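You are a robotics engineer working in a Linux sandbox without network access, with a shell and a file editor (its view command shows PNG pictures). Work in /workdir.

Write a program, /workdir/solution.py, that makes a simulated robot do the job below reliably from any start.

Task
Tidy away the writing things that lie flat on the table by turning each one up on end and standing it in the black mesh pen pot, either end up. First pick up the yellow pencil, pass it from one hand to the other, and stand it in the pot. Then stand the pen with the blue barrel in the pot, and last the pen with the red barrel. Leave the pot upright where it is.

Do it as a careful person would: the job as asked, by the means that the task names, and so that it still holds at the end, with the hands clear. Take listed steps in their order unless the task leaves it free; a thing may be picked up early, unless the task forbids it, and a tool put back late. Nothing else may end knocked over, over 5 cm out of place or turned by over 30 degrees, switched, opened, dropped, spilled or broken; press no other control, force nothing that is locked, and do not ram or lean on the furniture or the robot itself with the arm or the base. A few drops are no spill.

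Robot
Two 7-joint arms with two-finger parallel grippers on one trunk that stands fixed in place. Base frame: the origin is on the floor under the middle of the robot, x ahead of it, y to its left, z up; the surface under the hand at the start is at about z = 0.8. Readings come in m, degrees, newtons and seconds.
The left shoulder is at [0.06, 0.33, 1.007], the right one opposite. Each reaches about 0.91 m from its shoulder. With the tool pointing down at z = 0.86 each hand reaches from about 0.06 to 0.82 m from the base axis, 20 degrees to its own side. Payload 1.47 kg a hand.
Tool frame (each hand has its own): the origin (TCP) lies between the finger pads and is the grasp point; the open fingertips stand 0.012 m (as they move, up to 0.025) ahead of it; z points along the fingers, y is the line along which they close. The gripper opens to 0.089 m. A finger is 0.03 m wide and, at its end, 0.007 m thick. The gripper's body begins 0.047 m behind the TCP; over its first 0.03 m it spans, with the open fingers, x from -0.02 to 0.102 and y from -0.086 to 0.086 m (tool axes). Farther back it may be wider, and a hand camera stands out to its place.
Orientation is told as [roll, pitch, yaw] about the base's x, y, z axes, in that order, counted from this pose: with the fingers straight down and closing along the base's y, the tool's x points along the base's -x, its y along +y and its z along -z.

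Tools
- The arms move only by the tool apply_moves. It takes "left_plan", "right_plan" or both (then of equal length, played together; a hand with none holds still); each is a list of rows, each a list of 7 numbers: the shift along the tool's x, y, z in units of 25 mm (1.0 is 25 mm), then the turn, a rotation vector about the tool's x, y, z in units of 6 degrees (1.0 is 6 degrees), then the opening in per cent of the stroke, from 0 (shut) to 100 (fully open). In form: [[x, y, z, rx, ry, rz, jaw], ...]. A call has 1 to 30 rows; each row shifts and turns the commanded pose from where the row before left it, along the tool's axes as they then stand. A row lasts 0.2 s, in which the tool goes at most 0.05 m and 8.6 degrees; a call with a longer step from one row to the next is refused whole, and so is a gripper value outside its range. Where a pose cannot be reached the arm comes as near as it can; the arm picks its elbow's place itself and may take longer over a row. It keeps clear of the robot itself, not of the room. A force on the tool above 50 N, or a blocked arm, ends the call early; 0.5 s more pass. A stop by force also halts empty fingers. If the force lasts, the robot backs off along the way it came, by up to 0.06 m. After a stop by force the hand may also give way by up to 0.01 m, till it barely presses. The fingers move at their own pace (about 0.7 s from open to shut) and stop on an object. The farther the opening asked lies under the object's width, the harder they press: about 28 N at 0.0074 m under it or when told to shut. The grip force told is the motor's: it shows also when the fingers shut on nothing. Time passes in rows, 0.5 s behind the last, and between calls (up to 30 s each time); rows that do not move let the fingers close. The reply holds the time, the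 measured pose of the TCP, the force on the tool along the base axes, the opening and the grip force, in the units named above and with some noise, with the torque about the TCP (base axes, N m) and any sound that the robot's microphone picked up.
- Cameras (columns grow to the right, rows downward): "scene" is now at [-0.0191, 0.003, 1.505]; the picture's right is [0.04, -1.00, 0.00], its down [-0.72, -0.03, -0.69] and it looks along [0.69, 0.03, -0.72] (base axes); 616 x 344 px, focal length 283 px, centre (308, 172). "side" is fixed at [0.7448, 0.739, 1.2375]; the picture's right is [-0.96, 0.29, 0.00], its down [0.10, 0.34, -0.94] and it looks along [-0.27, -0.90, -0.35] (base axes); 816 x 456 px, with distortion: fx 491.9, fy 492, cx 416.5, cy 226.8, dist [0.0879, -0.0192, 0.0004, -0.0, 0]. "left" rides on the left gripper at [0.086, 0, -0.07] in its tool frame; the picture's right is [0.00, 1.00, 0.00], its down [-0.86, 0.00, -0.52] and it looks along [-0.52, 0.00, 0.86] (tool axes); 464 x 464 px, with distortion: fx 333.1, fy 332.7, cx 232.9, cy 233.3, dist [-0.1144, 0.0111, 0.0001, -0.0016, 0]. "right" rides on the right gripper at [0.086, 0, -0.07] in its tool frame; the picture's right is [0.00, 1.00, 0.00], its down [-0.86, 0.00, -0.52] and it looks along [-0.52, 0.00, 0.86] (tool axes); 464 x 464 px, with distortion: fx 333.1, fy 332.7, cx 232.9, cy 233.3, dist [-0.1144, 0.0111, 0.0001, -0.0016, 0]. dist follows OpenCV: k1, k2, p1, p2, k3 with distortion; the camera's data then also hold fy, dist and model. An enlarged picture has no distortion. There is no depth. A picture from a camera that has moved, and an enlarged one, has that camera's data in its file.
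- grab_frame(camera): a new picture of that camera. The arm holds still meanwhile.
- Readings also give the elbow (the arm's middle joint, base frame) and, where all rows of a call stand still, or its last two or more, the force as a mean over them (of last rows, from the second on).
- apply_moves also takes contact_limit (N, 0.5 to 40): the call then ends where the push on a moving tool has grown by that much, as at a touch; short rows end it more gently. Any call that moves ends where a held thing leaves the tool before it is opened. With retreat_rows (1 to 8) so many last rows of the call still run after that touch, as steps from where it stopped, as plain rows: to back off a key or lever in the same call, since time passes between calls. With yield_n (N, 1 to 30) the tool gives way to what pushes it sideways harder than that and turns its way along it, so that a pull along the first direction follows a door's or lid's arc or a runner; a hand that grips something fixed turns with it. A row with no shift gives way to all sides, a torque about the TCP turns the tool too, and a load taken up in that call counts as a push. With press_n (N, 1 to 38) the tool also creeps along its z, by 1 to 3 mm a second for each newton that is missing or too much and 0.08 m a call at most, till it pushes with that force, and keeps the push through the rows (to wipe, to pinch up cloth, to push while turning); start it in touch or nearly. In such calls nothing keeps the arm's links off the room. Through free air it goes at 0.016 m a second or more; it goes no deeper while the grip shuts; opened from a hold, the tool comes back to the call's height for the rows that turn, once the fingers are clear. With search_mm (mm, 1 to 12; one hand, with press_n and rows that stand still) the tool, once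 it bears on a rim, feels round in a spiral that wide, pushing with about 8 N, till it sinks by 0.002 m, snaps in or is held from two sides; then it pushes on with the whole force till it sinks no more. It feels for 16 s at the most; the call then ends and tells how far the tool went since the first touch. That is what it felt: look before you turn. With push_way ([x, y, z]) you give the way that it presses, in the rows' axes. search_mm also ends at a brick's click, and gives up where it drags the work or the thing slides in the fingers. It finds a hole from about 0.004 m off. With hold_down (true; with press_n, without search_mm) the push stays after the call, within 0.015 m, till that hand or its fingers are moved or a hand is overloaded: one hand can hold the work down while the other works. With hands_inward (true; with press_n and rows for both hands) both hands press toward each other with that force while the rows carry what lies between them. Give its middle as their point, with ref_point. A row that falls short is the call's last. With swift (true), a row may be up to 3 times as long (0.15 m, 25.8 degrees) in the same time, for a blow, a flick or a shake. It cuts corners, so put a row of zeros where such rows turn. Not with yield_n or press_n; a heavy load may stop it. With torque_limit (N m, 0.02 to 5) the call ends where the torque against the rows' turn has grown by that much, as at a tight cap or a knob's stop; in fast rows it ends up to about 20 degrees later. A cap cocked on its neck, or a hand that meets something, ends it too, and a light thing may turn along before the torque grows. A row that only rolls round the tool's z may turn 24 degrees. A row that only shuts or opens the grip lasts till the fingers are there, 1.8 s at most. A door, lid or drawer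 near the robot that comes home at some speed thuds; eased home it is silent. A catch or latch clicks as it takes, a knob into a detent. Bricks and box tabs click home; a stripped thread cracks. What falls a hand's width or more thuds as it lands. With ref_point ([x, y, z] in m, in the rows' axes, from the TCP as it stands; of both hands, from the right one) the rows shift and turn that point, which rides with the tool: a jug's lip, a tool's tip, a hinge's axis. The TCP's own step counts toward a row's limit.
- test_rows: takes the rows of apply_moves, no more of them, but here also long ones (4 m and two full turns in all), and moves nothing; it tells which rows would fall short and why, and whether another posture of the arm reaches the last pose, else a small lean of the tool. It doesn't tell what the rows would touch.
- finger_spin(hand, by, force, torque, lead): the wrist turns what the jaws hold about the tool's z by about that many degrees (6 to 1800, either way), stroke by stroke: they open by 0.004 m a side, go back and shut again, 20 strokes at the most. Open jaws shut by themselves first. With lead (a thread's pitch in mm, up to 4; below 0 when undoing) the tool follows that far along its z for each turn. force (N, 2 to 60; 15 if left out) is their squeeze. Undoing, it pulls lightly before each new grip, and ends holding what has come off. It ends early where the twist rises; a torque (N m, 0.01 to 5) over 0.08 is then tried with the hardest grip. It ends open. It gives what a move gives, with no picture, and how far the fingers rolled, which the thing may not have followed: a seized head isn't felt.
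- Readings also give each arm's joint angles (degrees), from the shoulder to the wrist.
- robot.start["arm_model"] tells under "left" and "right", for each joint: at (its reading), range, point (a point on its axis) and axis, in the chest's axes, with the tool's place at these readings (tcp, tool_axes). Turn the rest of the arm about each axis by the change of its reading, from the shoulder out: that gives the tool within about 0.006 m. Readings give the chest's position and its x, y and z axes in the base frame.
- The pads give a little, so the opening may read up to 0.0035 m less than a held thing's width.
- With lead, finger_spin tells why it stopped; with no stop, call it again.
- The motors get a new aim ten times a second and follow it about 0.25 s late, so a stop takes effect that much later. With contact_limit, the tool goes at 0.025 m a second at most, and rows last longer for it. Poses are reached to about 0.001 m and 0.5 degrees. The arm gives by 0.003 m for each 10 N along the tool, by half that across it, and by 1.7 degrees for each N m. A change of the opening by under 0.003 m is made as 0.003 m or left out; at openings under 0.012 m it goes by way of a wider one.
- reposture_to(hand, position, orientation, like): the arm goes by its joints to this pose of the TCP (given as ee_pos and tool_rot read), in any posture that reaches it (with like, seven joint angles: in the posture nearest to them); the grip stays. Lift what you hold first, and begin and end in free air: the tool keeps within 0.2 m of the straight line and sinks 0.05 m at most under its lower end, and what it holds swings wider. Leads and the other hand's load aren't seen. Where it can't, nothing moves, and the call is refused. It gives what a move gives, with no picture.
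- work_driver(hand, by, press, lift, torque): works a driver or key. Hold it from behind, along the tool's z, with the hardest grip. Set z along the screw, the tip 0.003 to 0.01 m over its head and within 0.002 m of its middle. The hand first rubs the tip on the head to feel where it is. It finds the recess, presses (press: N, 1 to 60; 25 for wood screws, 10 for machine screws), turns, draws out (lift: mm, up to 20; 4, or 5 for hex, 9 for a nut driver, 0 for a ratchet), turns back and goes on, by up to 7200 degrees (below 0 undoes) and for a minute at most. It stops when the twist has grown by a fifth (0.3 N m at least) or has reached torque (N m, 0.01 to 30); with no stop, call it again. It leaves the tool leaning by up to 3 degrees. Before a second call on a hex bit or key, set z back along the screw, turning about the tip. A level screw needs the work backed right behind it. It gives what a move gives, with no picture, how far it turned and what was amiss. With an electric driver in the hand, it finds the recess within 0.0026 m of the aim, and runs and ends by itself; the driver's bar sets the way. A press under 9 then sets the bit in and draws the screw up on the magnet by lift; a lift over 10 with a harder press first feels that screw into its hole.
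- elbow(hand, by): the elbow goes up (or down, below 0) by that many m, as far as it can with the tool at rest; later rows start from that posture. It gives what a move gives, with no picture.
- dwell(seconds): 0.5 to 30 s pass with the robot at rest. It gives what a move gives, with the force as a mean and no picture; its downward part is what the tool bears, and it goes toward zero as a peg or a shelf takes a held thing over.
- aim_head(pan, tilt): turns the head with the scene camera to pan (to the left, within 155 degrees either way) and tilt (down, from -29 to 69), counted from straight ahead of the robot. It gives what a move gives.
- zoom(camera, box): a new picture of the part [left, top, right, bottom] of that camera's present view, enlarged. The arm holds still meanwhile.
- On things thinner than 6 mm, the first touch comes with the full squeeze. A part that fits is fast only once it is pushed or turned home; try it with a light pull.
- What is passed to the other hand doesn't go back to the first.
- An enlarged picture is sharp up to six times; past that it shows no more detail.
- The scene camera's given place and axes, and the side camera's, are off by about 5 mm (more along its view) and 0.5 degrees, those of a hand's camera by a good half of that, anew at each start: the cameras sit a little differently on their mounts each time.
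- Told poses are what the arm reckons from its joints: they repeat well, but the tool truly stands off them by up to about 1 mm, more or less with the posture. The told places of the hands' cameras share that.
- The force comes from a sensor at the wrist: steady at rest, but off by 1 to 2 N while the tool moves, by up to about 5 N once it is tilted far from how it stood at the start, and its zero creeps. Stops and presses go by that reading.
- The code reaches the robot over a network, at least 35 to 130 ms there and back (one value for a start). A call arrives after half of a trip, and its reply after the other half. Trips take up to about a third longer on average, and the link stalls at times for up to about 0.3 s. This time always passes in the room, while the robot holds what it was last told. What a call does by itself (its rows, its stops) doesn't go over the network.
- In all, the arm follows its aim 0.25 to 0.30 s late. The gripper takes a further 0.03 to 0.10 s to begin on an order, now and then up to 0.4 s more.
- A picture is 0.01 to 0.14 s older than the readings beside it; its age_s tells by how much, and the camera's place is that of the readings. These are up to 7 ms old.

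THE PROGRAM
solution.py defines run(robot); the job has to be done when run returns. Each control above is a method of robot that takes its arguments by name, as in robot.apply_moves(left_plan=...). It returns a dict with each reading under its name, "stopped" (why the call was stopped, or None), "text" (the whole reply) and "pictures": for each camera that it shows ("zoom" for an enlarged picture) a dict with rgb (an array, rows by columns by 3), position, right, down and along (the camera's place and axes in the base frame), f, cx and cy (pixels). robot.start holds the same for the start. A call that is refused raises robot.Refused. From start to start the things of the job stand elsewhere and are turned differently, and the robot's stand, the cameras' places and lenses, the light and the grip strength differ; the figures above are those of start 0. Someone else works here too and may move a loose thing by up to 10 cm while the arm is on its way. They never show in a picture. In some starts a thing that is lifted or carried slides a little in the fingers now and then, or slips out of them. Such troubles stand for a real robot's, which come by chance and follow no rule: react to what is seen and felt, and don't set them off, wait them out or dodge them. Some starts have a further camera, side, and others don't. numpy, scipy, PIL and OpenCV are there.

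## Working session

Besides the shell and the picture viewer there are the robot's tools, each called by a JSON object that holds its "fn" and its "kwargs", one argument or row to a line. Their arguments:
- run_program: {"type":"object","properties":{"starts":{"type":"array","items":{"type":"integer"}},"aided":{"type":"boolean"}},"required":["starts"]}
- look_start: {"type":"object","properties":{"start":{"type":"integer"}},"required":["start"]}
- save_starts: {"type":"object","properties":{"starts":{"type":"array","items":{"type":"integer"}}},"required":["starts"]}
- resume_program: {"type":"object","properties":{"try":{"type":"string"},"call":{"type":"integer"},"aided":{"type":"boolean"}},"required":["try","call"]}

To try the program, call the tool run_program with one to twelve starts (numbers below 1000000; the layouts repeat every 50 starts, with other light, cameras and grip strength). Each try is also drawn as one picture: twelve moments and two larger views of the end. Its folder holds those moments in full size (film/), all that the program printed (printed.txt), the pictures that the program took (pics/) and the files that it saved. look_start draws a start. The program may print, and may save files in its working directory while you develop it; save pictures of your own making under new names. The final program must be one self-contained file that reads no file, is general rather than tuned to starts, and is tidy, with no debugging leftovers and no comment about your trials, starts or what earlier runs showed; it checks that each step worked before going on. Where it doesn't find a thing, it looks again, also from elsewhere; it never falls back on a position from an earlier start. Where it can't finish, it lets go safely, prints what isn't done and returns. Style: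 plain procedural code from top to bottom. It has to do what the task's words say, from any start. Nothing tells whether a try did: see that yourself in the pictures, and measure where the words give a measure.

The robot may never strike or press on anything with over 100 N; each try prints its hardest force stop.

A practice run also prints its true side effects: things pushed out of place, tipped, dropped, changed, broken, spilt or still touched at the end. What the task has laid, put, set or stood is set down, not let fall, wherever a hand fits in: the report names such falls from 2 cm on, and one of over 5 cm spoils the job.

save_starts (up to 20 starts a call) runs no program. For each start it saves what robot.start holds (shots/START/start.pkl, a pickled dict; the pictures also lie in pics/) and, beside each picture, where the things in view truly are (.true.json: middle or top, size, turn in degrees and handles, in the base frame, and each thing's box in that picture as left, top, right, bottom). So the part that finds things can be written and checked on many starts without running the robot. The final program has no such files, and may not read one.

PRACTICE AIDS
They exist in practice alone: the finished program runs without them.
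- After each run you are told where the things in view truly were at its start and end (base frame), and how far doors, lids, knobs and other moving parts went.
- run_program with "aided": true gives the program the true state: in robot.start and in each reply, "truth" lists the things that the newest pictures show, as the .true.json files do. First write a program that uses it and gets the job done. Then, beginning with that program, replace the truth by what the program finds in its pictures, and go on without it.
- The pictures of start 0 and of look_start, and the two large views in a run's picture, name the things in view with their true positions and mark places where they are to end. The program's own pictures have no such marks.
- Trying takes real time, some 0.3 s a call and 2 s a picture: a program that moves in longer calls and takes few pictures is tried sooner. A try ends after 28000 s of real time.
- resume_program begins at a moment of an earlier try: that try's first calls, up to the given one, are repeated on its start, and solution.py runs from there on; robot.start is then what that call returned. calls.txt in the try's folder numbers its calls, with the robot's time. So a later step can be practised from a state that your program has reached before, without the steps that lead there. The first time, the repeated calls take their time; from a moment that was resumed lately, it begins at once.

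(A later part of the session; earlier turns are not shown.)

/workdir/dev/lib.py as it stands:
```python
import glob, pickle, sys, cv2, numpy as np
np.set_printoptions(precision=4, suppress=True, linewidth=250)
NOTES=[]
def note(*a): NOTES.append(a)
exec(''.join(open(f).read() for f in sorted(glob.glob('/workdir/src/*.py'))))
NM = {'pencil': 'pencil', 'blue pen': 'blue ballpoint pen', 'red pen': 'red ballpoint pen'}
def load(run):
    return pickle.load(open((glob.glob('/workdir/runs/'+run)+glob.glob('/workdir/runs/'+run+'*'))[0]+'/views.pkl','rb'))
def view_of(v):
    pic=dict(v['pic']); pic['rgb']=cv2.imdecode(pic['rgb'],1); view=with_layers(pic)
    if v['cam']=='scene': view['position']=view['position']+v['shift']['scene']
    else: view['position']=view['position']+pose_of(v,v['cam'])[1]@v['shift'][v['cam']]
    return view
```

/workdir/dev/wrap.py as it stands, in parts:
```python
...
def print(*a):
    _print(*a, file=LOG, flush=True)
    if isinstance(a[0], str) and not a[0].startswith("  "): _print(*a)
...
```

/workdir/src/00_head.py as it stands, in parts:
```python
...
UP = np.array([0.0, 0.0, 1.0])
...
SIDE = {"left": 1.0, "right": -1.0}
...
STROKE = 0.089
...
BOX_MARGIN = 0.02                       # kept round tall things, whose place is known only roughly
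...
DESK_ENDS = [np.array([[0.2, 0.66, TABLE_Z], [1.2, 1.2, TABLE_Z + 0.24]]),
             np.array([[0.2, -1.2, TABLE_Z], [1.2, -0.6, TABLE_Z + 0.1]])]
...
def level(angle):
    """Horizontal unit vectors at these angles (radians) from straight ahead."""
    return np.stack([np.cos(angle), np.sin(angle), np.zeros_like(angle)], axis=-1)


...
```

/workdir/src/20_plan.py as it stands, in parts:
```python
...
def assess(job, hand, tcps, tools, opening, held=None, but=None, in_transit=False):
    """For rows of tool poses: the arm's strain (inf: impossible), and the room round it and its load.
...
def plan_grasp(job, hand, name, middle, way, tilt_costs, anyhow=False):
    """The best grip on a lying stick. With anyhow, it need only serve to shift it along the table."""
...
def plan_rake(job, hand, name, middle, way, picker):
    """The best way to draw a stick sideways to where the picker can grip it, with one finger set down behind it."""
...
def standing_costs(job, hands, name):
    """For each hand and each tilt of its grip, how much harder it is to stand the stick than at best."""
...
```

{"fn": "run_program", "kwargs": {
  "starts": [110,120,121,122,123,124,125,126,127,128,129,130],
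  "aided": true
}}

```text
start 110: the program ran to its end; ended at 275 s after 132 calls; force stops 0; side effects: none; picture: runs/021_start110/film.png
truly, at the start (base frame, m): pencil middle [0.553, 0.259, 0.804], turned 58.0 degrees; pen pot middle [0.7, 0.035, 0.849], turned 109.0 degrees; blue ballpoint pen middle [0.632, -0.102, 0.805], turned -120.0 degrees; red ballpoint pen middle [0.483, -0.153, 0.805], turned 131.0 degrees; red pen button middle [0.53, -0.204, 0.805], slid to -0.0 (shut 0.0, open 0.005); teal clipboard latch middle [0.776, -0.048, 1.063], turned to -0.0 degrees (shut 0.0, open 30.0); teal clipboard clip middle [0.76, 0.097, 0.941], turned to -0.0 degrees (shut 0.0, open 50.0)
truly, at the end (base frame, m): pencil middle [0.703, 0.019, 0.875], turned 120.0 degrees; pen pot middle [0.7, 0.035, 0.849], turned 109.0 degrees; blue ballpoint pen middle [0.687, 0.047, 0.871], turned 166.0 degrees; red ballpoint pen middle [0.702, 0.049, 0.867], turned 127.0 degrees; visit form middle [0.445, -0.442, 0.8], its own corners [[0.309, -0.329, 0.8], [0.302, -0.545, 0.801], [0.581, -0.555, 0.8], [0.588, -0.339, 0.8]], 100% lying open; lab request pad middle [0.504, 0.615, 0.805], turned -84.0 degrees; charging dock middle [0.695, -0.65, 0.823], turned -90.0 degrees; rubber stamp middle [0.709, 0.685, 0.839], turned -82.0 degrees; teal clipboard clip middle [0.76, 0.097, 0.941], turned to -0.0 degrees (shut 0.0, open 50.0)
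truly, parts that move: red pen button slides from 0 (shut) to 5 (open) mm: -0 at the start, -0 to -0 on the way, -0 at the end; teal clipboard latch turns from 0 (shut) to 30 (open) degrees: -0 at the start, -0 to -0 on the way, -0 at the end; teal clipboard clip turns from 0 (shut) to 50 (open) degrees: -0 at the start, -0 to -0 on the way, -0 at the end; teal clipboard lid turns from 0 (shut) to 110 (open) degrees: 91.1 at the start, 91.1 to 91.1 on the way, 91.1 at the end; blue pen button slides from 0 (shut) to 5 (open) mm: -0 at the start, -0 to -0 on the way, -0 at the end; teal clipboard pen flap turns from 0 (shut) to 91 (open) degrees: -0 at the start, -0 to -0 on the way, -0 at the end; black pen button slides from 0 (shut) to 5 (open) mm: -0 at the start, -0 to -0 on the way, -0 at the end; left top drawer slides from 0 (shut) to 420 (open) mm: 0 at the start, 0 to 0 on the way, 0 at the end
The pencil slipped out of the right hand.
All three stand in the pot.

start 120: the program ran to its end; ended at 363 s after 166 calls; force stops 0; side effects: none; picture: runs/021_start120/film.png
truly, at the start (base frame, m): pencil middle [0.481, 0.355, 0.804], turned -27.0 degrees; pen pot middle [0.593, 0.04, 0.849], turned 16.0 degrees; blue ballpoint pen middle [0.715, -0.111, 0.805], turned -89.0 degrees; red ballpoint pen middle [0.484, -0.102, 0.805], turned -139.0 degrees; teal clipboard latch middle [0.776, -0.048, 1.063], turned to -0.0 degrees (shut 0.0, open 30.0); red pen button middle [0.535, -0.055, 0.805], slid to -0.0 (shut 0.0, open 0.005)
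truly, at the end (base frame, m): pencil middle [0.622, 0.038, 0.888], turned 176.0 degrees; pen pot middle [0.593, 0.04, 0.849], turned 16.0 degrees; blue ballpoint pen middle [0.607, 0.015, 0.878], turned -61.0 degrees; red ballpoint pen middle [0.579, 0.032, 0.87], turned -120.0 degrees; visit form middle [0.445, -0.442, 0.8], its own corners [[0.309, -0.329, 0.8], [0.302, -0.545, 0.801], [0.581, -0.555, 0.8], [0.588, -0.339, 0.8]], 100% lying open; lab request pad middle [0.482, 0.615, 0.805], turned -84.0 degrees; charging dock middle [0.695, -0.65, 0.823], turned -90.0 degrees; rubber stamp middle [0.687, 0.685, 0.839], turned -82.0 degrees
truly, parts that move: teal clipboard latch turns from 0 (shut) to 30 (open) degrees: -0 at the start, -0 to -0 on the way, -0 at the end; red pen button slides from 0 (shut) to 5 (open) mm: -0 at the start, -0 to -0 on the way, -0 at the end; teal clipboard clip turns from 0 (shut) to 50 (open) degrees: -0 at the start, -0 to -0 on the way, -0 at the end; teal clipboard lid turns from 0 (shut) to 110 (open) degrees: 91.1 at the start, 91.1 to 91.1 on the way, 91.1 at the end; blue pen button slides from 0 (shut) to 5 (open) mm: -0 at the start, -0 to -0 on the way, -0 at the end; teal clipboard pen flap turns from 0 (shut) to 91 (open) degrees: -0 at the start, -0 to -0 on the way, -0 at the end; black pen button slides from 0 (shut) to 5 (open) mm: -0 at the start, -0 to -0 on the way, -0 at the end; left top drawer slides from 0 (shut) to 420 (open) mm: 0 at the start, 0 to 0 on the way, 0 at the end
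All three stand in the pot.

start 121: the program ran to its end; ended at 276 s after 134 calls; force stops 0; side effects: none; picture: runs/021_start121/film.png
truly, at the start (base frame, m): pencil middle [0.634, 0.161, 0.804], turned -34.0 degrees; pen pot middle [0.714, 0.022, 0.849], turned -104.0 degrees; blue ballpoint pen middle [0.539, -0.117, 0.805], turned 61.0 degrees; red ballpoint pen middle [0.436, -0.026, 0.805], turned 112.0 degrees; blue pen button middle [0.507, -0.179, 0.805], slid to -0.0 (shut 0.0, open 0.005)
truly, at the end (base frame, m): pencil middle [0.727, 0.012, 0.876], turned -30.0 degrees; pen pot middle [0.714, 0.022, 0.849], turned -104.0 degrees; blue ballpoint pen middle [0.726, 0.048, 0.878], turned 65.0 degrees; red ballpoint pen middle [0.694, 0.023, 0.865], turned -44.0 degrees; visit form middle [0.495, -0.392, 0.8], its own corners [[0.359, -0.279, 0.8], [0.352, -0.495, 0.801], [0.631, -0.505, 0.8], [0.638, -0.289, 0.8]], 100% lying open; charging dock middle [0.745, -0.6, 0.823], turned -90.0 degrees; lab request pad middle [0.475, 0.629, 0.805], turned -84.0 degrees; teal clipboard clip middle [0.81, 0.147, 0.941], turned to -0.0 degrees (shut 0.0, open 50.0); lined note sheet middle [0.49, -0.652, 0.8], its own corners [[0.345, -0.552, 0.801], [0.356, -0.767, 0.8], [0.635, -0.753, 0.8], [0.624, -0.537, 0.8]], 100% lying open; rubber stamp middle [0.68, 0.699, 0.839], turned -82.0 degrees
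truly, parts that move: blue pen button slides from 0 (shut) to 5 (open) mm: -0 at the start, -0 to -0 on the way, -0 at the end; teal clipboard clip turns from 0 (shut) to 50 (open) degrees: -0 at the start, -0 to -0 on the way, -0 at the end; teal clipboard latch turns from 0 (shut) to 30 (open) degrees: -0 at the start, -0 to -0 on the way, -0 at the end; teal clipboard lid turns from 0 (shut) to 110 (open) degrees: 91.1 at the start, 91.1 to 91.1 on the way, 91.1 at the end; black pen button slides from 0 (shut) to 5 (open) mm: -0 at the start, -0 to -0 on the way, -0 at the end; teal clipboard pen flap turns from 0 (shut) to 91 (open) degrees: -0 at the start, -0 to -0 on the way, -0 at the end; red pen button slides from 0 (shut) to 5 (open) mm: -0 at the start, -0 to -0 on the way, -0 at the end
The pencil slipped out of the left hand.
All three stand in the pot.

start 122: the program ran to its end; ended at 311 s after 141 calls; force stops 0; side effects: none; picture: runs/021_start122/film.png
truly, at the start (base frame, m): pencil middle [0.777, 0.255, 0.804], turned 81.0 degrees; pen pot middle [0.703, -0.024, 0.849], turned 1.0 degrees; blue ballpoint pen middle [0.718, -0.14, 0.805], turned 160.0 degrees; red ballpoint pen middle [0.552, -0.065, 0.805], turned -139.0 degrees; lab request pad middle [0.511, 0.615, 0.805], turned -84.0 degrees; screen cloth middle [0.442, 0.79, 0.801], its own corners [[0.362, 0.865, 0.801], [0.369, 0.72, 0.801], [0.514, 0.72, 0.801], [0.507, 0.864, 0.801]], 100% lying open
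truly, at the end (base frame, m): pencil middle [0.718, -0.023, 0.875], turned 179.0 degrees; pen pot middle [0.703, -0.024, 0.849], turned 1.0 degrees; blue ballpoint pen middle [0.718, -0.05, 0.869], turned 123.0 degrees; red ballpoint pen middle [0.719, 0.001, 0.878], turned 34.0 degrees; visit form middle [0.495, -0.442, 0.8], its own corners [[0.359, -0.329, 0.8], [0.352, -0.545, 0.801], [0.631, -0.555, 0.8], [0.638, -0.339, 0.8]], 100% lying open; lab request pad middle [0.511, 0.615, 0.805], turned -84.0 degrees; charging dock middle [0.745, -0.65, 0.823], turned -90.0 degrees; rubber stamp middle [0.716, 0.685, 0.839], turned -82.0 degrees
truly, parts that move: teal clipboard lid turns from 0 (shut) to 110 (open) degrees: 91.1 at the start, 91.1 to 91.1 on the way, 91.1 at the end; teal clipboard clip turns from 0 (shut) to 50 (open) degrees: -0 at the start, -0 to -0 on the way, -0 at the end; teal clipboard latch turns from 0 (shut) to 30 (open) degrees: -0 at the start, -0 to -0 on the way, -0 at the end; blue pen button slides from 0 (shut) to 5 (open) mm: -0 at the start, -0 to -0 on the way, -0 at the end; black pen button slides from 0 (shut) to 5 (open) mm: -0 at the start, -0 to -0 on the way, -0 at the end; teal clipboard pen flap turns from 0 (shut) to 91 (open) degrees: -0 at the start, -0 to -0 on the way, -0 at the end; red pen button slides from 0 (shut) to 5 (open) mm: -0 at the start, -0 to -0 on the way, -0 at the end; left top drawer slides from 0 (shut) to 420 (open) mm: 0 at the start, 0 to 0 on the way, 0 at the end
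All three stand in the pot.

start 123: the program ran to its end; ended at 244 s after 114 calls; force stops 0; side effects: none; picture: runs/021_start123/film.png
truly, at the start (base frame, m): pencil middle [0.672, 0.297, 0.804], turned 118.0 degrees; pen pot middle [0.703, -0.092, 0.849], turned 20.0 degrees; blue ballpoint pen middle [0.649, -0.227, 0.805], turned -69.0 degrees; red ballpoint pen middle [0.49, -0.176, 0.805], turned -91.0 degrees; red pen button middle [0.49, -0.106, 0.805], slid to -0.0 (shut 0.0, open 0.005)
truly, at the end (base frame, m): pencil middle [0.718, -0.098, 0.875], turned 174.0 degrees; pen pot middle [0.703, -0.092, 0.849], turned 20.0 degrees; blue ballpoint pen middle [0.687, -0.095, 0.87], turned -137.0 degrees; red ballpoint pen middle [0.715, -0.118, 0.869], turned 132.0 degrees; visit form middle [0.495, -0.492, 0.8], its own corners [[0.359, -0.379, 0.8], [0.352, -0.595, 0.801], [0.631, -0.605, 0.8], [0.638, -0.389, 0.8]], 100% lying open; lab request pad middle [0.585, 0.565, 0.805], turned -84.0 degrees; red pen button middle [0.72, -0.122, 0.938], slid to -0.0 (shut 0.0, open 0.005); teal clipboard latch middle [0.826, -0.098, 1.063], turned to -0.0 degrees (shut 0.0, open 30.0); rubber stamp middle [0.79, 0.635, 0.839], turned -82.0 degrees
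truly, parts that move: red pen button slides from 0 (shut) to 5 (open) mm: -0 at the start, -0 to -0 on the way, -0 at the end; teal clipboard latch turns from 0 (shut) to 30 (open) degrees: -0 at the start, -0 to -0 on the way, -0 at the end; teal clipboard lid turns from 0 (shut) to 110 (open) degrees: 91.1 at the start, 91.1 to 91.1 on the way, 91.1 at the end; teal clipboard clip turns from 0 (shut) to 50 (open) degrees: -0 at the start, -0 to -0 on the way, -0 at the end; blue pen button slides from 0 (shut) to 5 (open) mm: -0 at the start, -0 to -0 on the way, -0 at the end; black pen button slides from 0 (shut) to 5 (open) mm: -0 at the start, -0 to -0 on the way, -0 at the end; teal clipboard pen flap turns from 0 (shut) to 91 (open) degrees: -0 at the start, -0 to -0 on the way, -0 at the end; left top drawer slides from 0 (shut) to 420 (open) mm: 0 at the start, 0 to 0 on the way, 0 at the end
All three stand in the pot.

start 124: the program ran to its end; ended at 255 s after 122 calls; force stops 0; side effects: none; picture: runs/021_start124/film.png
truly, at the start (base frame, m): pencil middle [0.616, 0.337, 0.804], turned -105.0 degrees; pen pot middle [0.488, 0.03, 0.849], turned -6.0 degrees; blue ballpoint pen middle [0.557, -0.145, 0.805], turned -8.0 degrees; red ballpoint pen middle [0.346, -0.131, 0.805], turned 56.0 degrees; red pen button middle [0.308, -0.189, 0.805], slid to -0.0 (shut 0.0, open 0.005); blue pen button middle [0.488, -0.137, 0.805], slid to -0.0 (shut 0.0, open 0.005); teal clipboard latch middle [0.776, -0.048, 1.063], turned to -0.0 degrees (shut 0.0, open 30.0)
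truly, at the end (base frame, m): pencil middle [0.518, 0.027, 0.888], turned 0.0 degrees; pen pot middle [0.488, 0.03, 0.849], turned -6.0 degrees; blue ballpoint pen middle [0.493, 0.059, 0.869], turned -102.0 degrees; red ballpoint pen middle [0.508, 0.042, 0.875], turned 24.0 degrees; visit form middle [0.445, -0.442, 0.8], its own corners [[0.309, -0.329, 0.8], [0.302, -0.545, 0.801], [0.581, -0.555, 0.8], [0.588, -0.339, 0.8]], 100% lying open; lab request pad middle [0.457, 0.615, 0.805], turned -84.0 degrees; rubber stamp middle [0.662, 0.685, 0.839], turned -82.0 degrees; charging dock middle [0.695, -0.65, 0.823], turned -90.0 degrees; blue pen button middle [0.493, 0.064, 0.938], slid to -0.0 (shut 0.0, open 0.005)
truly, parts that move: red pen button slides from 0 (shut) to 5 (open) mm: -0 at the start, -0 to -0 on the way, -0 at the end; blue pen button slides from 0 (shut) to 5 (open) mm: -0 at the start, -0 to -0 on the way, -0 at the end; teal clipboard latch turns from 0 (shut) to 30 (open) degrees: -0 at the start, -0 to -0 on the way, -0 at the end; teal clipboard clip turns from 0 (shut) to 50 (open) degrees: -0 at the start, -0 to -0 on the way, -0 at the end; teal clipboard lid turns from 0 (shut) to 110 (open) degrees: 91.1 at the start, 91.1 to 91.1 on the way, 91.1 at the end; left top drawer slides from 0 (shut) to 420 (open) mm: 0 at the start, 0 to 0 on the way, 0 at the end; ink pad lid turns from 0 (shut) to 115 (open) degrees: -0 at the start, -0 to -0 on the way, -0 at the end; teal clipboard pen flap turns from 0 (shut) to 91 (open) degrees: -0 at the start, -0 to -0 on the way, -0 at the end
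All three stand in the pot.

start 125: the program ran to its end; ended at 269 s after 123 calls; force stops 0; side effects: none; picture: runs/021_start125/film.png
truly, at the start (base frame, m): pencil middle [0.604, 0.09, 0.804], turned -85.0 degrees; pen pot middle [0.723, 0.045, 0.849], turned -169.0 degrees; blue ballpoint pen middle [0.723, -0.11, 0.805], turned 77.0 degrees; red ballpoint pen middle [0.53, -0.1, 0.805], turned 53.0 degrees; red pen button middle [0.489, -0.156, 0.805], slid to -0.0 (shut 0.0, open 0.005)
truly, at the end (base frame, m): pencil middle [0.752, 0.045, 0.887], turned 6.0 degrees; pen pot middle [0.723, 0.045, 0.849], turned -169.0 degrees; blue ballpoint pen middle [0.725, 0.039, 0.858], turned 168.0 degrees; red ballpoint pen middle [0.738, 0.069, 0.878], turned 54.0 degrees; visit form middle [0.495, -0.442, 0.8], its own corners [[0.359, -0.329, 0.8], [0.352, -0.545, 0.801], [0.631, -0.555, 0.8], [0.638, -0.339, 0.8]], 100% lying open; lab request pad middle [0.518, 0.615, 0.805], turned -84.0 degrees; rubber stamp middle [0.723, 0.685, 0.839], turned -82.0 degrees; charging dock middle [0.745, -0.65, 0.823], turned -90.0 degrees
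truly, parts that move: red pen button slides from 0 (shut) to 5 (open) mm: -0 at the start, -0 to -0 on the way, -0 at the end; teal clipboard latch turns from 0 (shut) to 30 (open) degrees: -0 at the start, -0 to -0 on the way, -0 at the end; teal clipboard lid turns from 0 (shut) to 110 (open) degrees: 91.1 at the start, 91.1 to 91.1 on the way, 91.1 at the end; teal clipboard clip turns from 0 (shut) to 50 (open) degrees: -0 at the start, -0 to -0 on the way, -0 at the end; blue pen button slides from 0 (shut) to 5 (open) mm: -0 at the start, -0 to -0 on the way, -0 at the end; black pen button slides from 0 (shut) to 5 (open) mm: -0 at the start, -0 to -0 on the way, -0 at the end; teal clipboard pen flap turns from 0 (shut) to 91 (open) degrees: -0 at the start, -0 to -0 on the way, -0 at the end
All three stand in the pot.

start 126: the program ran to its end; ended at 307 s after 150 calls; force stops 0; side effects: none; picture: runs/021_start126/film.png
truly, at the start (base frame, m): pencil middle [0.709, 0.199, 0.804], turned 82.0 degrees; pen pot middle [0.707, -0.018, 0.849], turned -9.0 degrees; blue ballpoint pen middle [0.632, -0.097, 0.805], turned -171.0 degrees; red ballpoint pen middle [0.473, -0.089, 0.805], turned 4.0 degrees; lab request pad middle [0.475, 0.537, 0.805], turned -84.0 degrees; screen cloth middle [0.442, 0.74, 0.801], its own corners [[0.362, 0.815, 0.801], [0.369, 0.67, 0.801], [0.514, 0.67, 0.801], [0.507, 0.814, 0.801]], 100% lying open; red pen button middle [0.403, -0.094, 0.805], slid to -0.0 (shut 0.0, open 0.005); ink pad lid middle [0.588, 0.727, 0.814], turned to -0.0 degrees (shut 0.0, open 115.0); ink pad middle [0.59, 0.727, 0.805], turned -90.0 degrees; rubber stamp middle [0.68, 0.607, 0.839], turned -82.0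 degrees
truly, at the end (base frame, m): pencil middle [0.722, -0.022, 0.875], turned 177.0 degrees; pen pot middle [0.707, -0.019, 0.849], turned -9.0 degrees; blue ballpoint pen middle [0.693, -0.014, 0.869], turned -168.0 degrees; red ballpoint pen middle [0.708, -0.05, 0.875], turned -56.0 degrees; visit form middle [0.495, -0.492, 0.8], its own corners [[0.359, -0.379, 0.8], [0.352, -0.595, 0.801], [0.631, -0.605, 0.8], [0.638, -0.389, 0.8]], 100% lying open; rubber stamp middle [0.68, 0.607, 0.839], turned -82.0 degrees; lab request pad middle [0.475, 0.537, 0.805], turned -84.0 degrees; surface cleaner bottle trigger middle [0.771, 0.768, 0.98], turned to -0.0 degrees (shut 0.0, open 20.0); teal clipboard latch middle [0.826, -0.098, 1.063], turned to -0.0 degrees (shut 0.0, open 30.0); surface cleaner bottle middle [0.775, 0.737, 0.912], turned -82.0 degrees
truly, parts that move: red pen button slides from 0 (shut) to 5 (open) mm: -0 at the start, -0 to -0 on the way, -0 at the end; ink pad lid turns from 0 (shut) to 115 (open) degrees: -0 at the start, -0 to -0 on the way, -0 at the end; surface cleaner bottle trigger turns from 0 (shut) to 20 (open) degrees: -0 at the start, -0 to -0 on the way, -0 at the end; teal clipboard latch turns from 0 (shut) to 30 (open) degrees: -0 at the start, -0 to -0 on the way, -0 at the end; teal clipboard clip turns from 0 (shut) to 50 (open) degrees: -0 at the start, -0 to -0 on the way, -0 at the end; teal clipboard lid turns from 0 (shut) to 110 (open) degrees: 91.1 at the start, 91.1 to 91.1 on the way, 91.1 at the end; blue pen button slides from 0 (shut) to 5 (open) mm: -0 at the start, -0 to -0 on the way, -0 at the end; left top drawer slides from 0 (shut) to 420 (open) mm: 0 at the start, 0 to 0 on the way, 0 at the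 end
The pencil slipped out of the left hand.
All three stand in the pot.

start 127: the program ran to its end; ended at 296 s after 141 calls; force stops 0; side effects: none; picture: runs/021_start127/film.png
truly, at the start (base frame, m): pencil middle [0.554, 0.13, 0.804], turned -96.0 degrees; pen pot middle [0.725, 0.107, 0.849], turned 111.0 degrees; blue ballpoint pen middle [0.777, -0.109, 0.805], turned 78.0 degrees; red ballpoint pen middle [0.563, -0.049, 0.805], turned -133.0 degrees; red pen button middle [0.609, 0.003, 0.805], slid to -0.0 (shut 0.0, open 0.005)
truly, at the end (base frame, m): pencil middle [0.752, 0.092, 0.889], turned -36.0 degrees; pen pot middle [0.725, 0.107, 0.849], turned 111.0 degrees; blue ballpoint pen middle [0.727, 0.108, 0.858], turned -171.0 degrees; red ballpoint pen middle [0.727, 0.137, 0.878], turned 83.0 degrees; visit form middle [0.495, -0.442, 0.8], its own corners [[0.359, -0.329, 0.8], [0.352, -0.545, 0.801], [0.631, -0.555, 0.8], [0.638, -0.339, 0.8]], 100% lying open; lab request pad middle [0.529, 0.615, 0.805], turned -84.0 degrees; rubber stamp middle [0.734, 0.685, 0.839], turned -82.0 degrees; charging dock middle [0.745, -0.65, 0.823], turned -90.0 degrees; blue pen button middle [0.766, 0.114, 0.915], slid to -0.0 (shut 0.0, open 0.005)
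truly, parts that move: red pen button slides from 0 (shut) to 5 (open) mm: -0 at the start, -0 to -0 on the way, -0 at the end; teal clipboard clip turns from 0 (shut) to 50 (open) degrees: -0 at the start, -0 to -0 on the way, -0 at the end; teal clipboard latch turns from 0 (shut) to 30 (open) degrees: -0 at the start, -0 to -0 on the way, -0 at the end; teal clipboard lid turns from 0 (shut) to 110 (open) degrees: 91.1 at the start, 91.1 to 91.1 on the way, 91.1 at the end; teal clipboard pen flap turns from 0 (shut) to 91 (open) degrees: -0 at the start, -0 to -0 on the way, -0 at the end; blue pen button slides from 0 (shut) to 5 (open) mm: -0 at the start, -0 to -0 on the way, -0 at the end; black pen button slides from 0 (shut) to 5 (open) mm: -0 at the start, -0 to -0 on the way, -0 at the end
The pencil slipped out of the left hand.
All three stand in the pot.

start 128: the program ran to its end; ended at 267 s after 118 calls; force stops 0; side effects: none; picture: runs/021_start128/film.png
truly, at the start (base frame, m): pencil middle [0.453, 0.037, 0.804], turned 177.0 degrees; pen pot middle [0.619, 0.021, 0.849], turned 41.0 degrees; blue ballpoint pen middle [0.617, -0.127, 0.805], turned -87.0 degrees; red ballpoint pen middle [0.493, -0.11, 0.805], turned -160.0 degrees
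truly, at the end (base frame, m): pencil middle [0.649, 0.021, 0.888], turned 178.0 degrees; pen pot middle [0.619, 0.021, 0.849], turned 41.0 degrees; blue ballpoint pen middle [0.64, 0.015, 0.874], turned -26.0 degrees; red ballpoint pen middle [0.637, 0.044, 0.878], turned 44.0 degrees; visit form middle [0.445, -0.442, 0.8], its own corners [[0.309, -0.329, 0.8], [0.302, -0.545, 0.801], [0.581, -0.555, 0.8], [0.588, -0.339, 0.8]], 100% lying open; lab request pad middle [0.569, 0.615, 0.805], turned -84.0 degrees; charging dock middle [0.695, -0.65, 0.823], turned -90.0 degrees
truly, parts that move: teal clipboard clip turns from 0 (shut) to 50 (open) degrees: -0 at the start, -0 to -0 on the way, -0 at the end; teal clipboard latch turns from 0 (shut) to 30 (open) degrees: -0 at the start, -0 to -0 on the way, -0 at the end; teal clipboard lid turns from 0 (shut) to 110 (open) degrees: 91.1 at the start, 91.1 to 91.1 on the way, 91.1 at the end; blue pen button slides from 0 (shut) to 5 (open) mm: -0 at the start, -0 to -0 on the way, -0 at the end; red pen button slides from 0 (shut) to 5 (open) mm: -0 at the start, -0 to -0 on the way, -0 at the end; black pen button slides from 0 (shut) to 5 (open) mm: -0 at the start, -0 to -0 on the way, -0 at the end; teal clipboard pen flap turns from 0 (shut) to 91 (open) degrees: -0 at the start, -0 to -0 on the way, -0 at the end
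All three stand in the pot.

start 129: the program ran to its end; ended at 400 s after 182 calls; force stops 0; side effects: none; picture: runs/021_start129/film.png
truly, at the start (base frame, m): pencil middle [0.521, 0.292, 0.804], turned -17.0 degrees; pen pot middle [0.666, 0.103, 0.849], turned 85.0 degrees; blue ballpoint pen middle [0.699, -0.068, 0.805], turned -61.0 degrees; red ballpoint pen middle [0.518, -0.11, 0.805], turned 175.0 degrees; red pen button middle [0.588, -0.114, 0.805], slid to -0.0 (shut 0.0, open 0.005); teal clipboard latch middle [0.776, -0.048, 1.063], turned to -0.0 degrees (shut 0.0, open 30.0)
truly, at the end (base frame, m): pencil middle [0.682, 0.101, 0.876], turned -4.0 degrees; pen pot middle [0.666, 0.103, 0.849], turned 85.0 degrees; blue ballpoint pen middle [0.678, 0.076, 0.869], turned 93.0 degrees; red ballpoint pen middle [0.681, 0.129, 0.878], turned 73.0 degrees; visit form middle [0.445, -0.442, 0.8], its own corners [[0.309, -0.329, 0.8], [0.302, -0.545, 0.801], [0.581, -0.555, 0.8], [0.588, -0.339, 0.8]], 100% lying open; lab request pad middle [0.547, 0.615, 0.805], turned -84.0 degrees; charging dock middle [0.695, -0.65, 0.823], turned -90.0 degrees; blue pen button middle [0.679, 0.071, 0.938], slid to -0.0 (shut 0.0, open 0.005); rubber stamp middle [0.752, 0.685, 0.839], turned -82.0 degrees; teal clipboard clip middle [0.76, 0.097, 0.941], turned to -0.0 degrees (shut 0.0, open 50.0)
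truly, parts that move: red pen button slides from 0 (shut) to 5 (open) mm: -0 at the start, -0 to -0 on the way, -0 at the end; teal clipboard latch turns from 0 (shut) to 30 (open) degrees: -0 at the start, -0 to -0 on the way, -0 at the end; teal clipboard clip turns from 0 (shut) to 50 (open) degrees: -0 at the start, -0 to -0 on the way, -0 at the end; teal clipboard lid turns from 0 (shut) to 110 (open) degrees: 91.1 at the start, 91.1 to 91.1 on the way, 91.1 at the end; blue pen button slides from 0 (shut) to 5 (open) mm: -0 at the start, -0 to -0 on the way, -0 at the end; black pen button slides from 0 (shut) to 5 (open) mm: -0 at the start, -0 to -0 on the way, -0 at the end; left top drawer slides from 0 (shut) to 420 (open) mm: 0 at the start, 0 to 0 on the way, 0 at the end; teal clipboard pen flap turns from 0 (shut) to 91 (open) degrees: -0 at the start, -0 to -0 on the way, -0 at the end
The pencil slipped out of the left hand.
The pencil slipped out of the right hand.
All three stand in the pot.

start 130: the program ran to its end; ended at 734 s after 389 calls; force stops 0; side effects: pen pot tipped; pen pot was pushed out of place; picture: runs/021_start130/film.png
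truly, at the start (base frame, m): pencil middle [0.641, 0.327, 0.804], turned -92.0 degrees; pen pot middle [0.632, -0.065, 0.849], turned 99.0 degrees; blue ballpoint pen middle [0.74, -0.079, 0.805], turned 48.0 degrees; red ballpoint pen middle [0.525, -0.157, 0.805], turned -112.0 degrees
truly, at the end (base frame, m): pencil middle [0.611, -0.107, 0.806], turned -48.0 degrees; pen pot middle [0.587, -0.07, 0.839], turned 42.0 degrees; blue ballpoint pen middle [0.622, -0.249, 0.805], turned 90.0 degrees; red ballpoint pen middle [0.525, -0.157, 0.805], turned -112.0 degrees; visit form middle [0.495, -0.492, 0.8], its own corners [[0.359, -0.379, 0.8], [0.352, -0.595, 0.801], [0.631, -0.605, 0.8], [0.638, -0.389, 0.8]], 100% lying open; blue pen button middle [0.623, -0.319, 0.805], slid to -0.0 (shut 0.0, open 0.005); lab request pad middle [0.561, 0.565, 0.805], turned -84.0 degrees; rubber stamp middle [0.766, 0.635, 0.839], turned -82.0 degrees; teal clipboard latch middle [0.826, -0.098, 1.063], turned to -0.0 degrees (shut 0.0, open 30.0)
truly, parts that move: teal clipboard latch turns from 0 (shut) to 30 (open) degrees: -0 at the start, -0 to -0 on the way, -0 at the end; teal clipboard lid turns from 0 (shut) to 110 (open) degrees: 91.1 at the start, 91.1 to 91.1 on the way, 91.1 at the end; teal clipboard clip turns from 0 (shut) to 50 (open) degrees: -0 at the start, -0 to -0 on the way, -0 at the end; red pen button slides from 0 (shut) to 5 (open) mm: -0 at the start, -0 to -0 on the way, -0 at the end; blue pen button slides from 0 (shut) to 5 (open) mm: -0 at the start, -0 to -0 on the way, -0 at the end; left top drawer slides from 0 (shut) to 420 (open) mm: 0 at the start, 0 to 0 on the way, 0 at the end; ink pad lid turns from 0 (shut) to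 115 (open) degrees: -0 at the start, -0 to -0 on the way, -0 at the end; left middle drawer slides from 0 (shut) to 420 (open) mm: 0 at the start, 0 to 0 on the way, 0 at the end
The pencil slipped out of the left hand.
Cannot go on: the blue pen would not go into the pot.
Not in the pot: blue pen, red pen
```

```bash
cd /workdir && python3 dev/brief.py 021 | cut -c1-330; grep -n "moved" runs/021_start130/log.txt | head
```

```text
021_start110 P:gripL1 P:gripL0 pass1 st3 STOP41:bring_over_pot:the held thing |slipP right hand. P:gripR1 P:gripR0 st2 st1 rel9 B:gripR3 B:gripR2 st7 st6 rel16 R:gripR2 R:gripR1 st7 st7 rel16 |OK
021_start120 P:gripL3 P:gripL2 MOVED:pencil[0. P:gripL4 P:gripL3 pass1 st1 st0 rel7 B:rakeR11 B:rakeR11 B:rakeR11 B:rakeR10 MOVED:bluebal B:gripR2 B:gripR1 st6 st4 rel17 R:gripL1 R:gripL1 R:gripL1 st6 st6 st5 rel15 |OK
021_start121 P:gripL3 P:gripL3 STOP30:pick_up:the held thing |slipP left hand. P:gripL2 P:gripL2 pass3 st2 st1 rel9 B:gripL2 B:gripL1 st5 st4 rel15 R:gripR1 R:gripR0 st7 st6 rel11 |OK
021_start122 P:rakeL7 P:rakeL6 P:rakeL6 MOVED:pencil[0. P:gripL1 P:gripL0 pass1 st2 st1 rel8 B:shiftR8 B:shiftR7 LAY B:gripR1 B:gripR0 st5 st4 rel8 R:gripL1 R:gripL0 st6 st5 rel21 |OK
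021_start123 P:gripL1 P:gripL0 pass1 SLID(-0.5,-4) st2 SLID(0.5,-5) st1 rel6 B:gripR1 B:gripR0 st6 st5 rel14 R:gripR1 R:gripR0 st7 st6 rel6 |OK
021_start124 P:gripL1 P:gripL0 pass1 st1 st0 rel7 B:gripL2 B:gripL1 st5 st4 st4 rel7 R:gripL2 R:gripL2 st6 st5 rel15 |OK
021_start125 P:gripL1 P:gripL0 pass1 st2 st1 rel7 B:gripR1 B:gripR0 st4 st3 rel5 R:gripL1 R:gripL1 st5 st4 rel16 |OK
021_start126 P:gripL1 P:gripL0 MOVED:pencil[0. P:rakeL6 P:rakeL6 MOVED:pencil[0. P:gripL1 P:gripL1 STOP48:pick_up:the held thing |slipP left hand. P:gripL1 P:gripL1 pass1 st2 st1 rel10 B:gripL2 B:gripL1 st6 st6 rel21 R:gripL2 R:gripL1 st6 st5 rel12 |OK
021_start127 P:gripL1 P:gripL0 pass1 STOP30:pass_over:the held thing |slipP left hand. P:gripL0 P:gripL0 SLID(-4.5,-0) pass1 st2 st1 rel8 B:rakeR10 B:rakeR9 MOVED:bluebal B:gripR1 B:gripR0 st5 st4 rel7 R:gripL1 R:gripL0 st6 st5 st5 rel17 |OK
021_start128 P:gripR1 P:gripR0 pass1 st1 st0 rel7 B:gripR1 B:gripR0 st5 st4 rel16 R:gripL1 R:gripL0 st5 st5 rel17 |OK
021_start129 P:gripL7 MISS(0.0007,0.1185,100.7) P:gripL6 pass2 STOP37:travel:the held thing |slipP left hand. P:gripR6 MISS(0.0004,0.2236,116.3) REPO P:gripR5 pass2 STOP53:pass_over:the held thing |slipP right hand. P:gripL1 P:gripL0 MOVED:pencil[0. P:gripL1 P:gripL1 pass1 SLID(-0.25,5) st1 SLID(-0.75,4) st0 rel8 B:shiftR8 TIGHT
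021_start130 P:gripL1 P:gripL0 P:gripL0 MOVED:pencil[0. STOP31:pick_up:the held thing |slipP left hand. P:gripL0 P:gripL0 pass1 st1 st0 rel9 B:shiftR14 TIGHT(-0.0205,inf) MOVED:penpot B:shiftR12 MOVED:pencil[0. MOVED:penpot MOVED:bluebal B:rakeR14 B:rakeR13 MOVED:bluebal B:gripR1 B:gripR1 SLID(0,-12) HOLDERR21 st6 TIGHT(-0.0062,
59:  ! moved pencil [0.641, 0.327, 0.804] -92.0 -> [0.64, 0.338, 0.804] -92.0
147:  ! moved pen pot [0.632, -0.065, 0.849] 99.0 -> [0.687, -0.067, 0.858] 97.0
153:  ! moved pencil [0.731, -0.064, 0.852] 13.0 -> [0.71, -0.056, 0.806] 8.0
154:  ! moved pen pot [0.687, -0.067, 0.858] 97.0 -> [0.669, -0.067, 0.839] 97.0
155:  ! moved blue ballpoint pen [0.74, -0.079, 0.805] 48.0 -> [0.789, -0.123, 0.806] 63.0
177:  ! moved blue ballpoint pen [0.789, -0.123, 0.806] 63.0 -> [0.777, -0.115, 0.806] 47.0
205:  ! moved pencil [0.71, -0.056, 0.806] 9.0 -> [0.647, -0.077, 0.807] -19.0
206:  ! moved pen pot [0.669, -0.068, 0.839] 97.0 -> [0.605, -0.067, 0.839] 70.0
333:  ! moved pencil [0.639, -0.081, 0.806] -23.0 -> [0.623, -0.095, 0.807] -39.0
594:  ! moved pencil [0.625, -0.096, 0.806] -36.0 -> [0.607, -0.109, 0.807] -45.0
```

```bash
cd /workdir && sed -n 128,152p runs/021_start130/log.txt | cut -c1-220; grep -n "lid\|# pot" runs/021_start130/log.txt | head -4; grep -n "travel.* -0\.[0-9]* [a-z0-9.]*))" runs/02[01]*/log.txt runs/019*/log.txt | grep -v start130 | cut -c1-200
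```

```text
65 136.3 r 7 stand_in_pot>shift [0.6493, -0.0571, 0.9813] w 0.02 F [0.6, -0.2, 0.0] q [53, 22, -26, 97, -23, 43, -120]   
66 138.1 r 6 stand_in_pot>shift [0.6288, -0.0488, 1.0746] w 0.02 F [0.5, -0.1, 0.0] q [55, 16, -24, 90, -23, 57, -123]   
  # travel right [0.6369 -0.0881 1.058] [22.06 30.39 -7.963 62.51 19 86.14 -85.86] (0.119 (0.8 1 0.0656 0)) 
67 142.4 r 17 bring_camera>travel>route [0.6375, -0.088, 1.0578] w 0.0888 F [0.4, 0.1, 0.2] q [31, 32, -23, 62, 27, 88, -90]   
  # arrive 0.0006 0.1991 15.44 
68 zoom right view 22 put_away>look_into_pot
69 zoom left view 23 put_away>look_into_pot
70 zoom scene view 24 put_away>look_into_pot
  # pot [0.6313 -0.0663] 0.9603 err [-0.7 -1.3]
  # pot [0.6361 -0.0742] 1.153 err [4.1 -9.2]
  # pot [0.6328 -0.0651] 1.055 err [0.8 -0.1]
  # standing pencil [0.0088 0.001 0.0322 0.0036] 0.7236 {'centre': [0.662, -0.062, 0.888], 'yaw': 6.0, 'tilt': 76}
  # standing pencil [0.0113 0 0.0324 0.0034] 0.5979 {'centre': [0.662, -0.062, 0.888], 'yaw': 6.0, 'tilt': 76}
71 zoom scene view 25 <genexpr>>table_views
  # lying blue pen [0.7367 -0.079 0.8703] 0.5952 err [-3.3 0 1.9]
  # lying red pen [0.5284 -0.1542 4.333] 0.8611 err [3.4 2.8 0.3]
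  # pick blue pen right shift 13.6 (-1 -30 -4 0.02 0.01) 
  # travel right [0.752 -0.0637 0.8903] [17.58 43.46 -0.6636 75.77 30.28 40.62 128.7] (386 (0.95 0.52 -0.0205 inf)) 
72 156.7 r 30 pick_up>travel>route [0.5199, -0.0698, 0.9734] w 0.0216 F [0.4, 0.3, 0.4] q [42, -2, -16, 125, 26, 38, 88]   
  ! moved pen pot [0.632, -0.065, 0.849] 99.0 -> [0.687, -0.067, 0.858] 97.0
73 160.8 r 18 pick_up>travel>route [0.7526, -0.0641, 0.8915] w 0.0216 F [1.0, 0.4, 1.6] q [29, 45, -18, 74, 45, 46, 122]   
  # arrive 0.0014 0.2314 16.84 
74 zoom right view 26 put_away>pick_up
  # lying blue pen [0.7412 -0.0787 0.8351] 0.7164 err [1.2 0.3 -0.2]
  # pick blue pen right shift 12.11 (-1 -30 -4 0.035 0.01) 
16:  # lid ([[0.8004 -0.2535 0.8] [1.1 0.0893 1.071]]) 
18:  # pot [0.6167 -0.0559] 1.036 err [-15.3 9.1]
20:  # pot [0.6163 -0.0559] 1.076 err [-15.7 9.1]
28:  # pot [0.6328 -0.0651] 1.062 err [0.8 -0.1]
runs/021_start129/log.txt:229:  # travel right [0.6675 -0.0152 0.885] [32.64 50.25 -9.934 56.67 7.942 73.65 84.58] (118.2 (0.8 0.52 -0.0052 inf)) 
```

```bash
cd /workdir && cat > dev/replay.py <<'E'
import sys,re; sys.path.insert(0,'dev')
from lib import *
import lib
def job_at(run,i):
    v=load(run)[i]; L=open(glob.glob('runs/'+run)[0]+'/log.txt').read().splitlines()
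    num=lambda l:[float(x) for x in re.findall(r'-?\d+\.?\d*',l)]
    box=np.reshape(num([l for l in L if '# lid' in l][0]),(2,3))+v['shift']['scene']
    st=pickle.load(open('shots/1/start.pkl','rb'))
    return {"now":v['now'],"arms":st["arm_model"],"pot":v['pot'],"boxes":DESK_ENDS+[box],"margin":BOX_MARGIN,"lying":v['lying'],"standing":v['standing'],"held":v['held'],"blocked":[],"missed":{"left":[],"right":[]},"opening":{}}
E
cat > /tmp/r.py <<'E'
import sys; sys.path.insert(0,'dev')
from replay import *
job=job_at('021_start130',25); job['lying']['blue pen']=(np.array([0.7367,-0.079,0.805]),level(np.float64(0.8703)))
tc=standing_costs(job,list(SIDE),'blue pen')
for h in SIDE:
  for p in (plan_grasp(job,h,'blue pen',*job['lying']['blue pen'],tc[h]),plan_grasp(job,h,'blue pen',*job['lying']['blue pen'],dict.fromkeys((-30,-15,0,15,30,45),0.),True),plan_rake(job,h,'blue pen',*job['lying']['blue pen'],h)):
    hs=np.arange(0,0.31,0.03); st,room=assess(job,h,p['tcp']+np.minimum(hs,0.06)[:,None]*p['way_out']+np.maximum(hs-0.06,0)[:,None]*UP,np.tile(p['tool'],(len(hs),1,1)),p['opening'],None,'blue pen')
    room2=assess(job,h,p['tcp']+np.minimum(hs,0.06)[:,None]*p['way_out']+np.maximum(hs-0.06,0)[:,None]*UP,np.tile(p['tool'],(len(hs),1,1)),STROKE,None,'blue pen')[1]
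    print(h,p['kind'],round(p['cost'],1),np.round(p['dbg'],3),(room*1000).round(),(room2*1000).round())
E
python3 /tmp/r.py; sed -n 226,232p runs/021_start129/log.txt | cut -c1-200
```

```text
left grip inf [ 1.    25.    -4.     0.     0.018] [ -32. -274.  -22.   20.   23.   27.   34.   52.   60.   61.   72.] [ -32. -274.  -22.   -4.    2.   -1.   15.   30.   37.   40.   54.]
left shift inf [  1.    -30.     -8.     -0.01    0.018] [ -15.  -53. -213. -141.    5.    6.    6.    6.   13.   32.   57.] [ -15.  -53. -213. -141.    6.    6.    6.    6.   13.   32.   57.]
left rake 29.6 [  0.08  120.    -30.      0.045   0.015   0.005   3.658   2.   ] [ 2. -3. -8.  1. 15. 19. 19. 19. 19. 21. 36.] [-2. -3. -8.  1. 15. 16. 16. 16. 16. 18. 34.]
right grip inf [ 1.    25.    -4.     0.     0.018] [-12. -12.   5.  20.  23.  27.  34.  52.  60.  61.  72.] [-11.  -9.  -9.  -4.   2.  -1.  15.  30.  37.  40.  54.]
right shift 7.6 [ -1.   -30.    -4.     0.02   0.01] [ 9.  5.  5.  4.  5.  5.  5.  5. 17. 20. 37.] [-16. -21. -21. -21. -21. -21. -21. -20.  -9.  -4.  18.]
right rake 12.0 [-0.04  15.    63.    -0.045  0.023  0.012  0.248  4.   ] [  3.  33.  63.  85.  89.  89.  89.  89.  90.  96. 108.] [-6. 24. 63. 75. 75. 75. 75. 75. 76. 83. 91.]
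  # lying blue pen [0.697 -0.0675 5.226] 0.5315 err [-2 0.5 0.4]
  # lying red pen [0.5194 -0.11 3.025] 0.8145 err [1.4 0 -1.7]
  # pick blue pen right shift 8.1 (1 0 0 -0.01 0.018) 
  # travel right [0.6675 -0.0152 0.885] [32.64 50.25 -9.934 56.67 7.942 73.65 84.58] (118.2 (0.8 0.52 -0.0052 inf)) 
110 249.9 r 24 pick_up>travel>route [0.6674, -0.0154, 0.8841] w 0.0296 F [0.2, 0.5, 0.2] q [38, 51, -20, 57, 17, 74, 81]   
  # arrive 0.0009 0.3564 10.47 
111 zoom right view 41 put_away>pick_up
```

```bash
cd /workdir && grep "# pot" runs/021_start130/log.txt | sed -n 7,40p | awk '{printf "%s ", $5}'; echo; grep "standing pencil" runs/021_start130/log.txt | awk '{printf "%s ", $8}'; echo; cat runs/019*/log.txt runs/020*/log.txt $(ls runs/021*/log.txt | grep -v 130) | grep -A3 "zoom scene.*look_into_pot" | grep -A1 zoom | grep "# pot" | awk '{print $5}' | sort -n | head -5 | xargs
```

```text
1.153 1.055 0.3954 0.0886 0.2504 0.4471 0.3842 0.4363 0.301 0.1862 0.2483 0.4048 0.1729 0.3772 0.2944 0.4327 0.3157 0.1126 0.219 0.2658 0.3695 0.2289 0.3234 0.3235 0.1074 0.2217 0.3707 0.14 0.3302 0.3958 0.2357 0.0687 0.3151 0.3111 
0.7236 0.5979 0.2749 0.2848 0.2459 0.2862 0.2634 0.2839 0.2593 0.2937 0.2334 0.2492 0.2641 0.2726 0.2355 0.2656 
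0.6822 0.7209 0.7332 0.7374 0.7499
```

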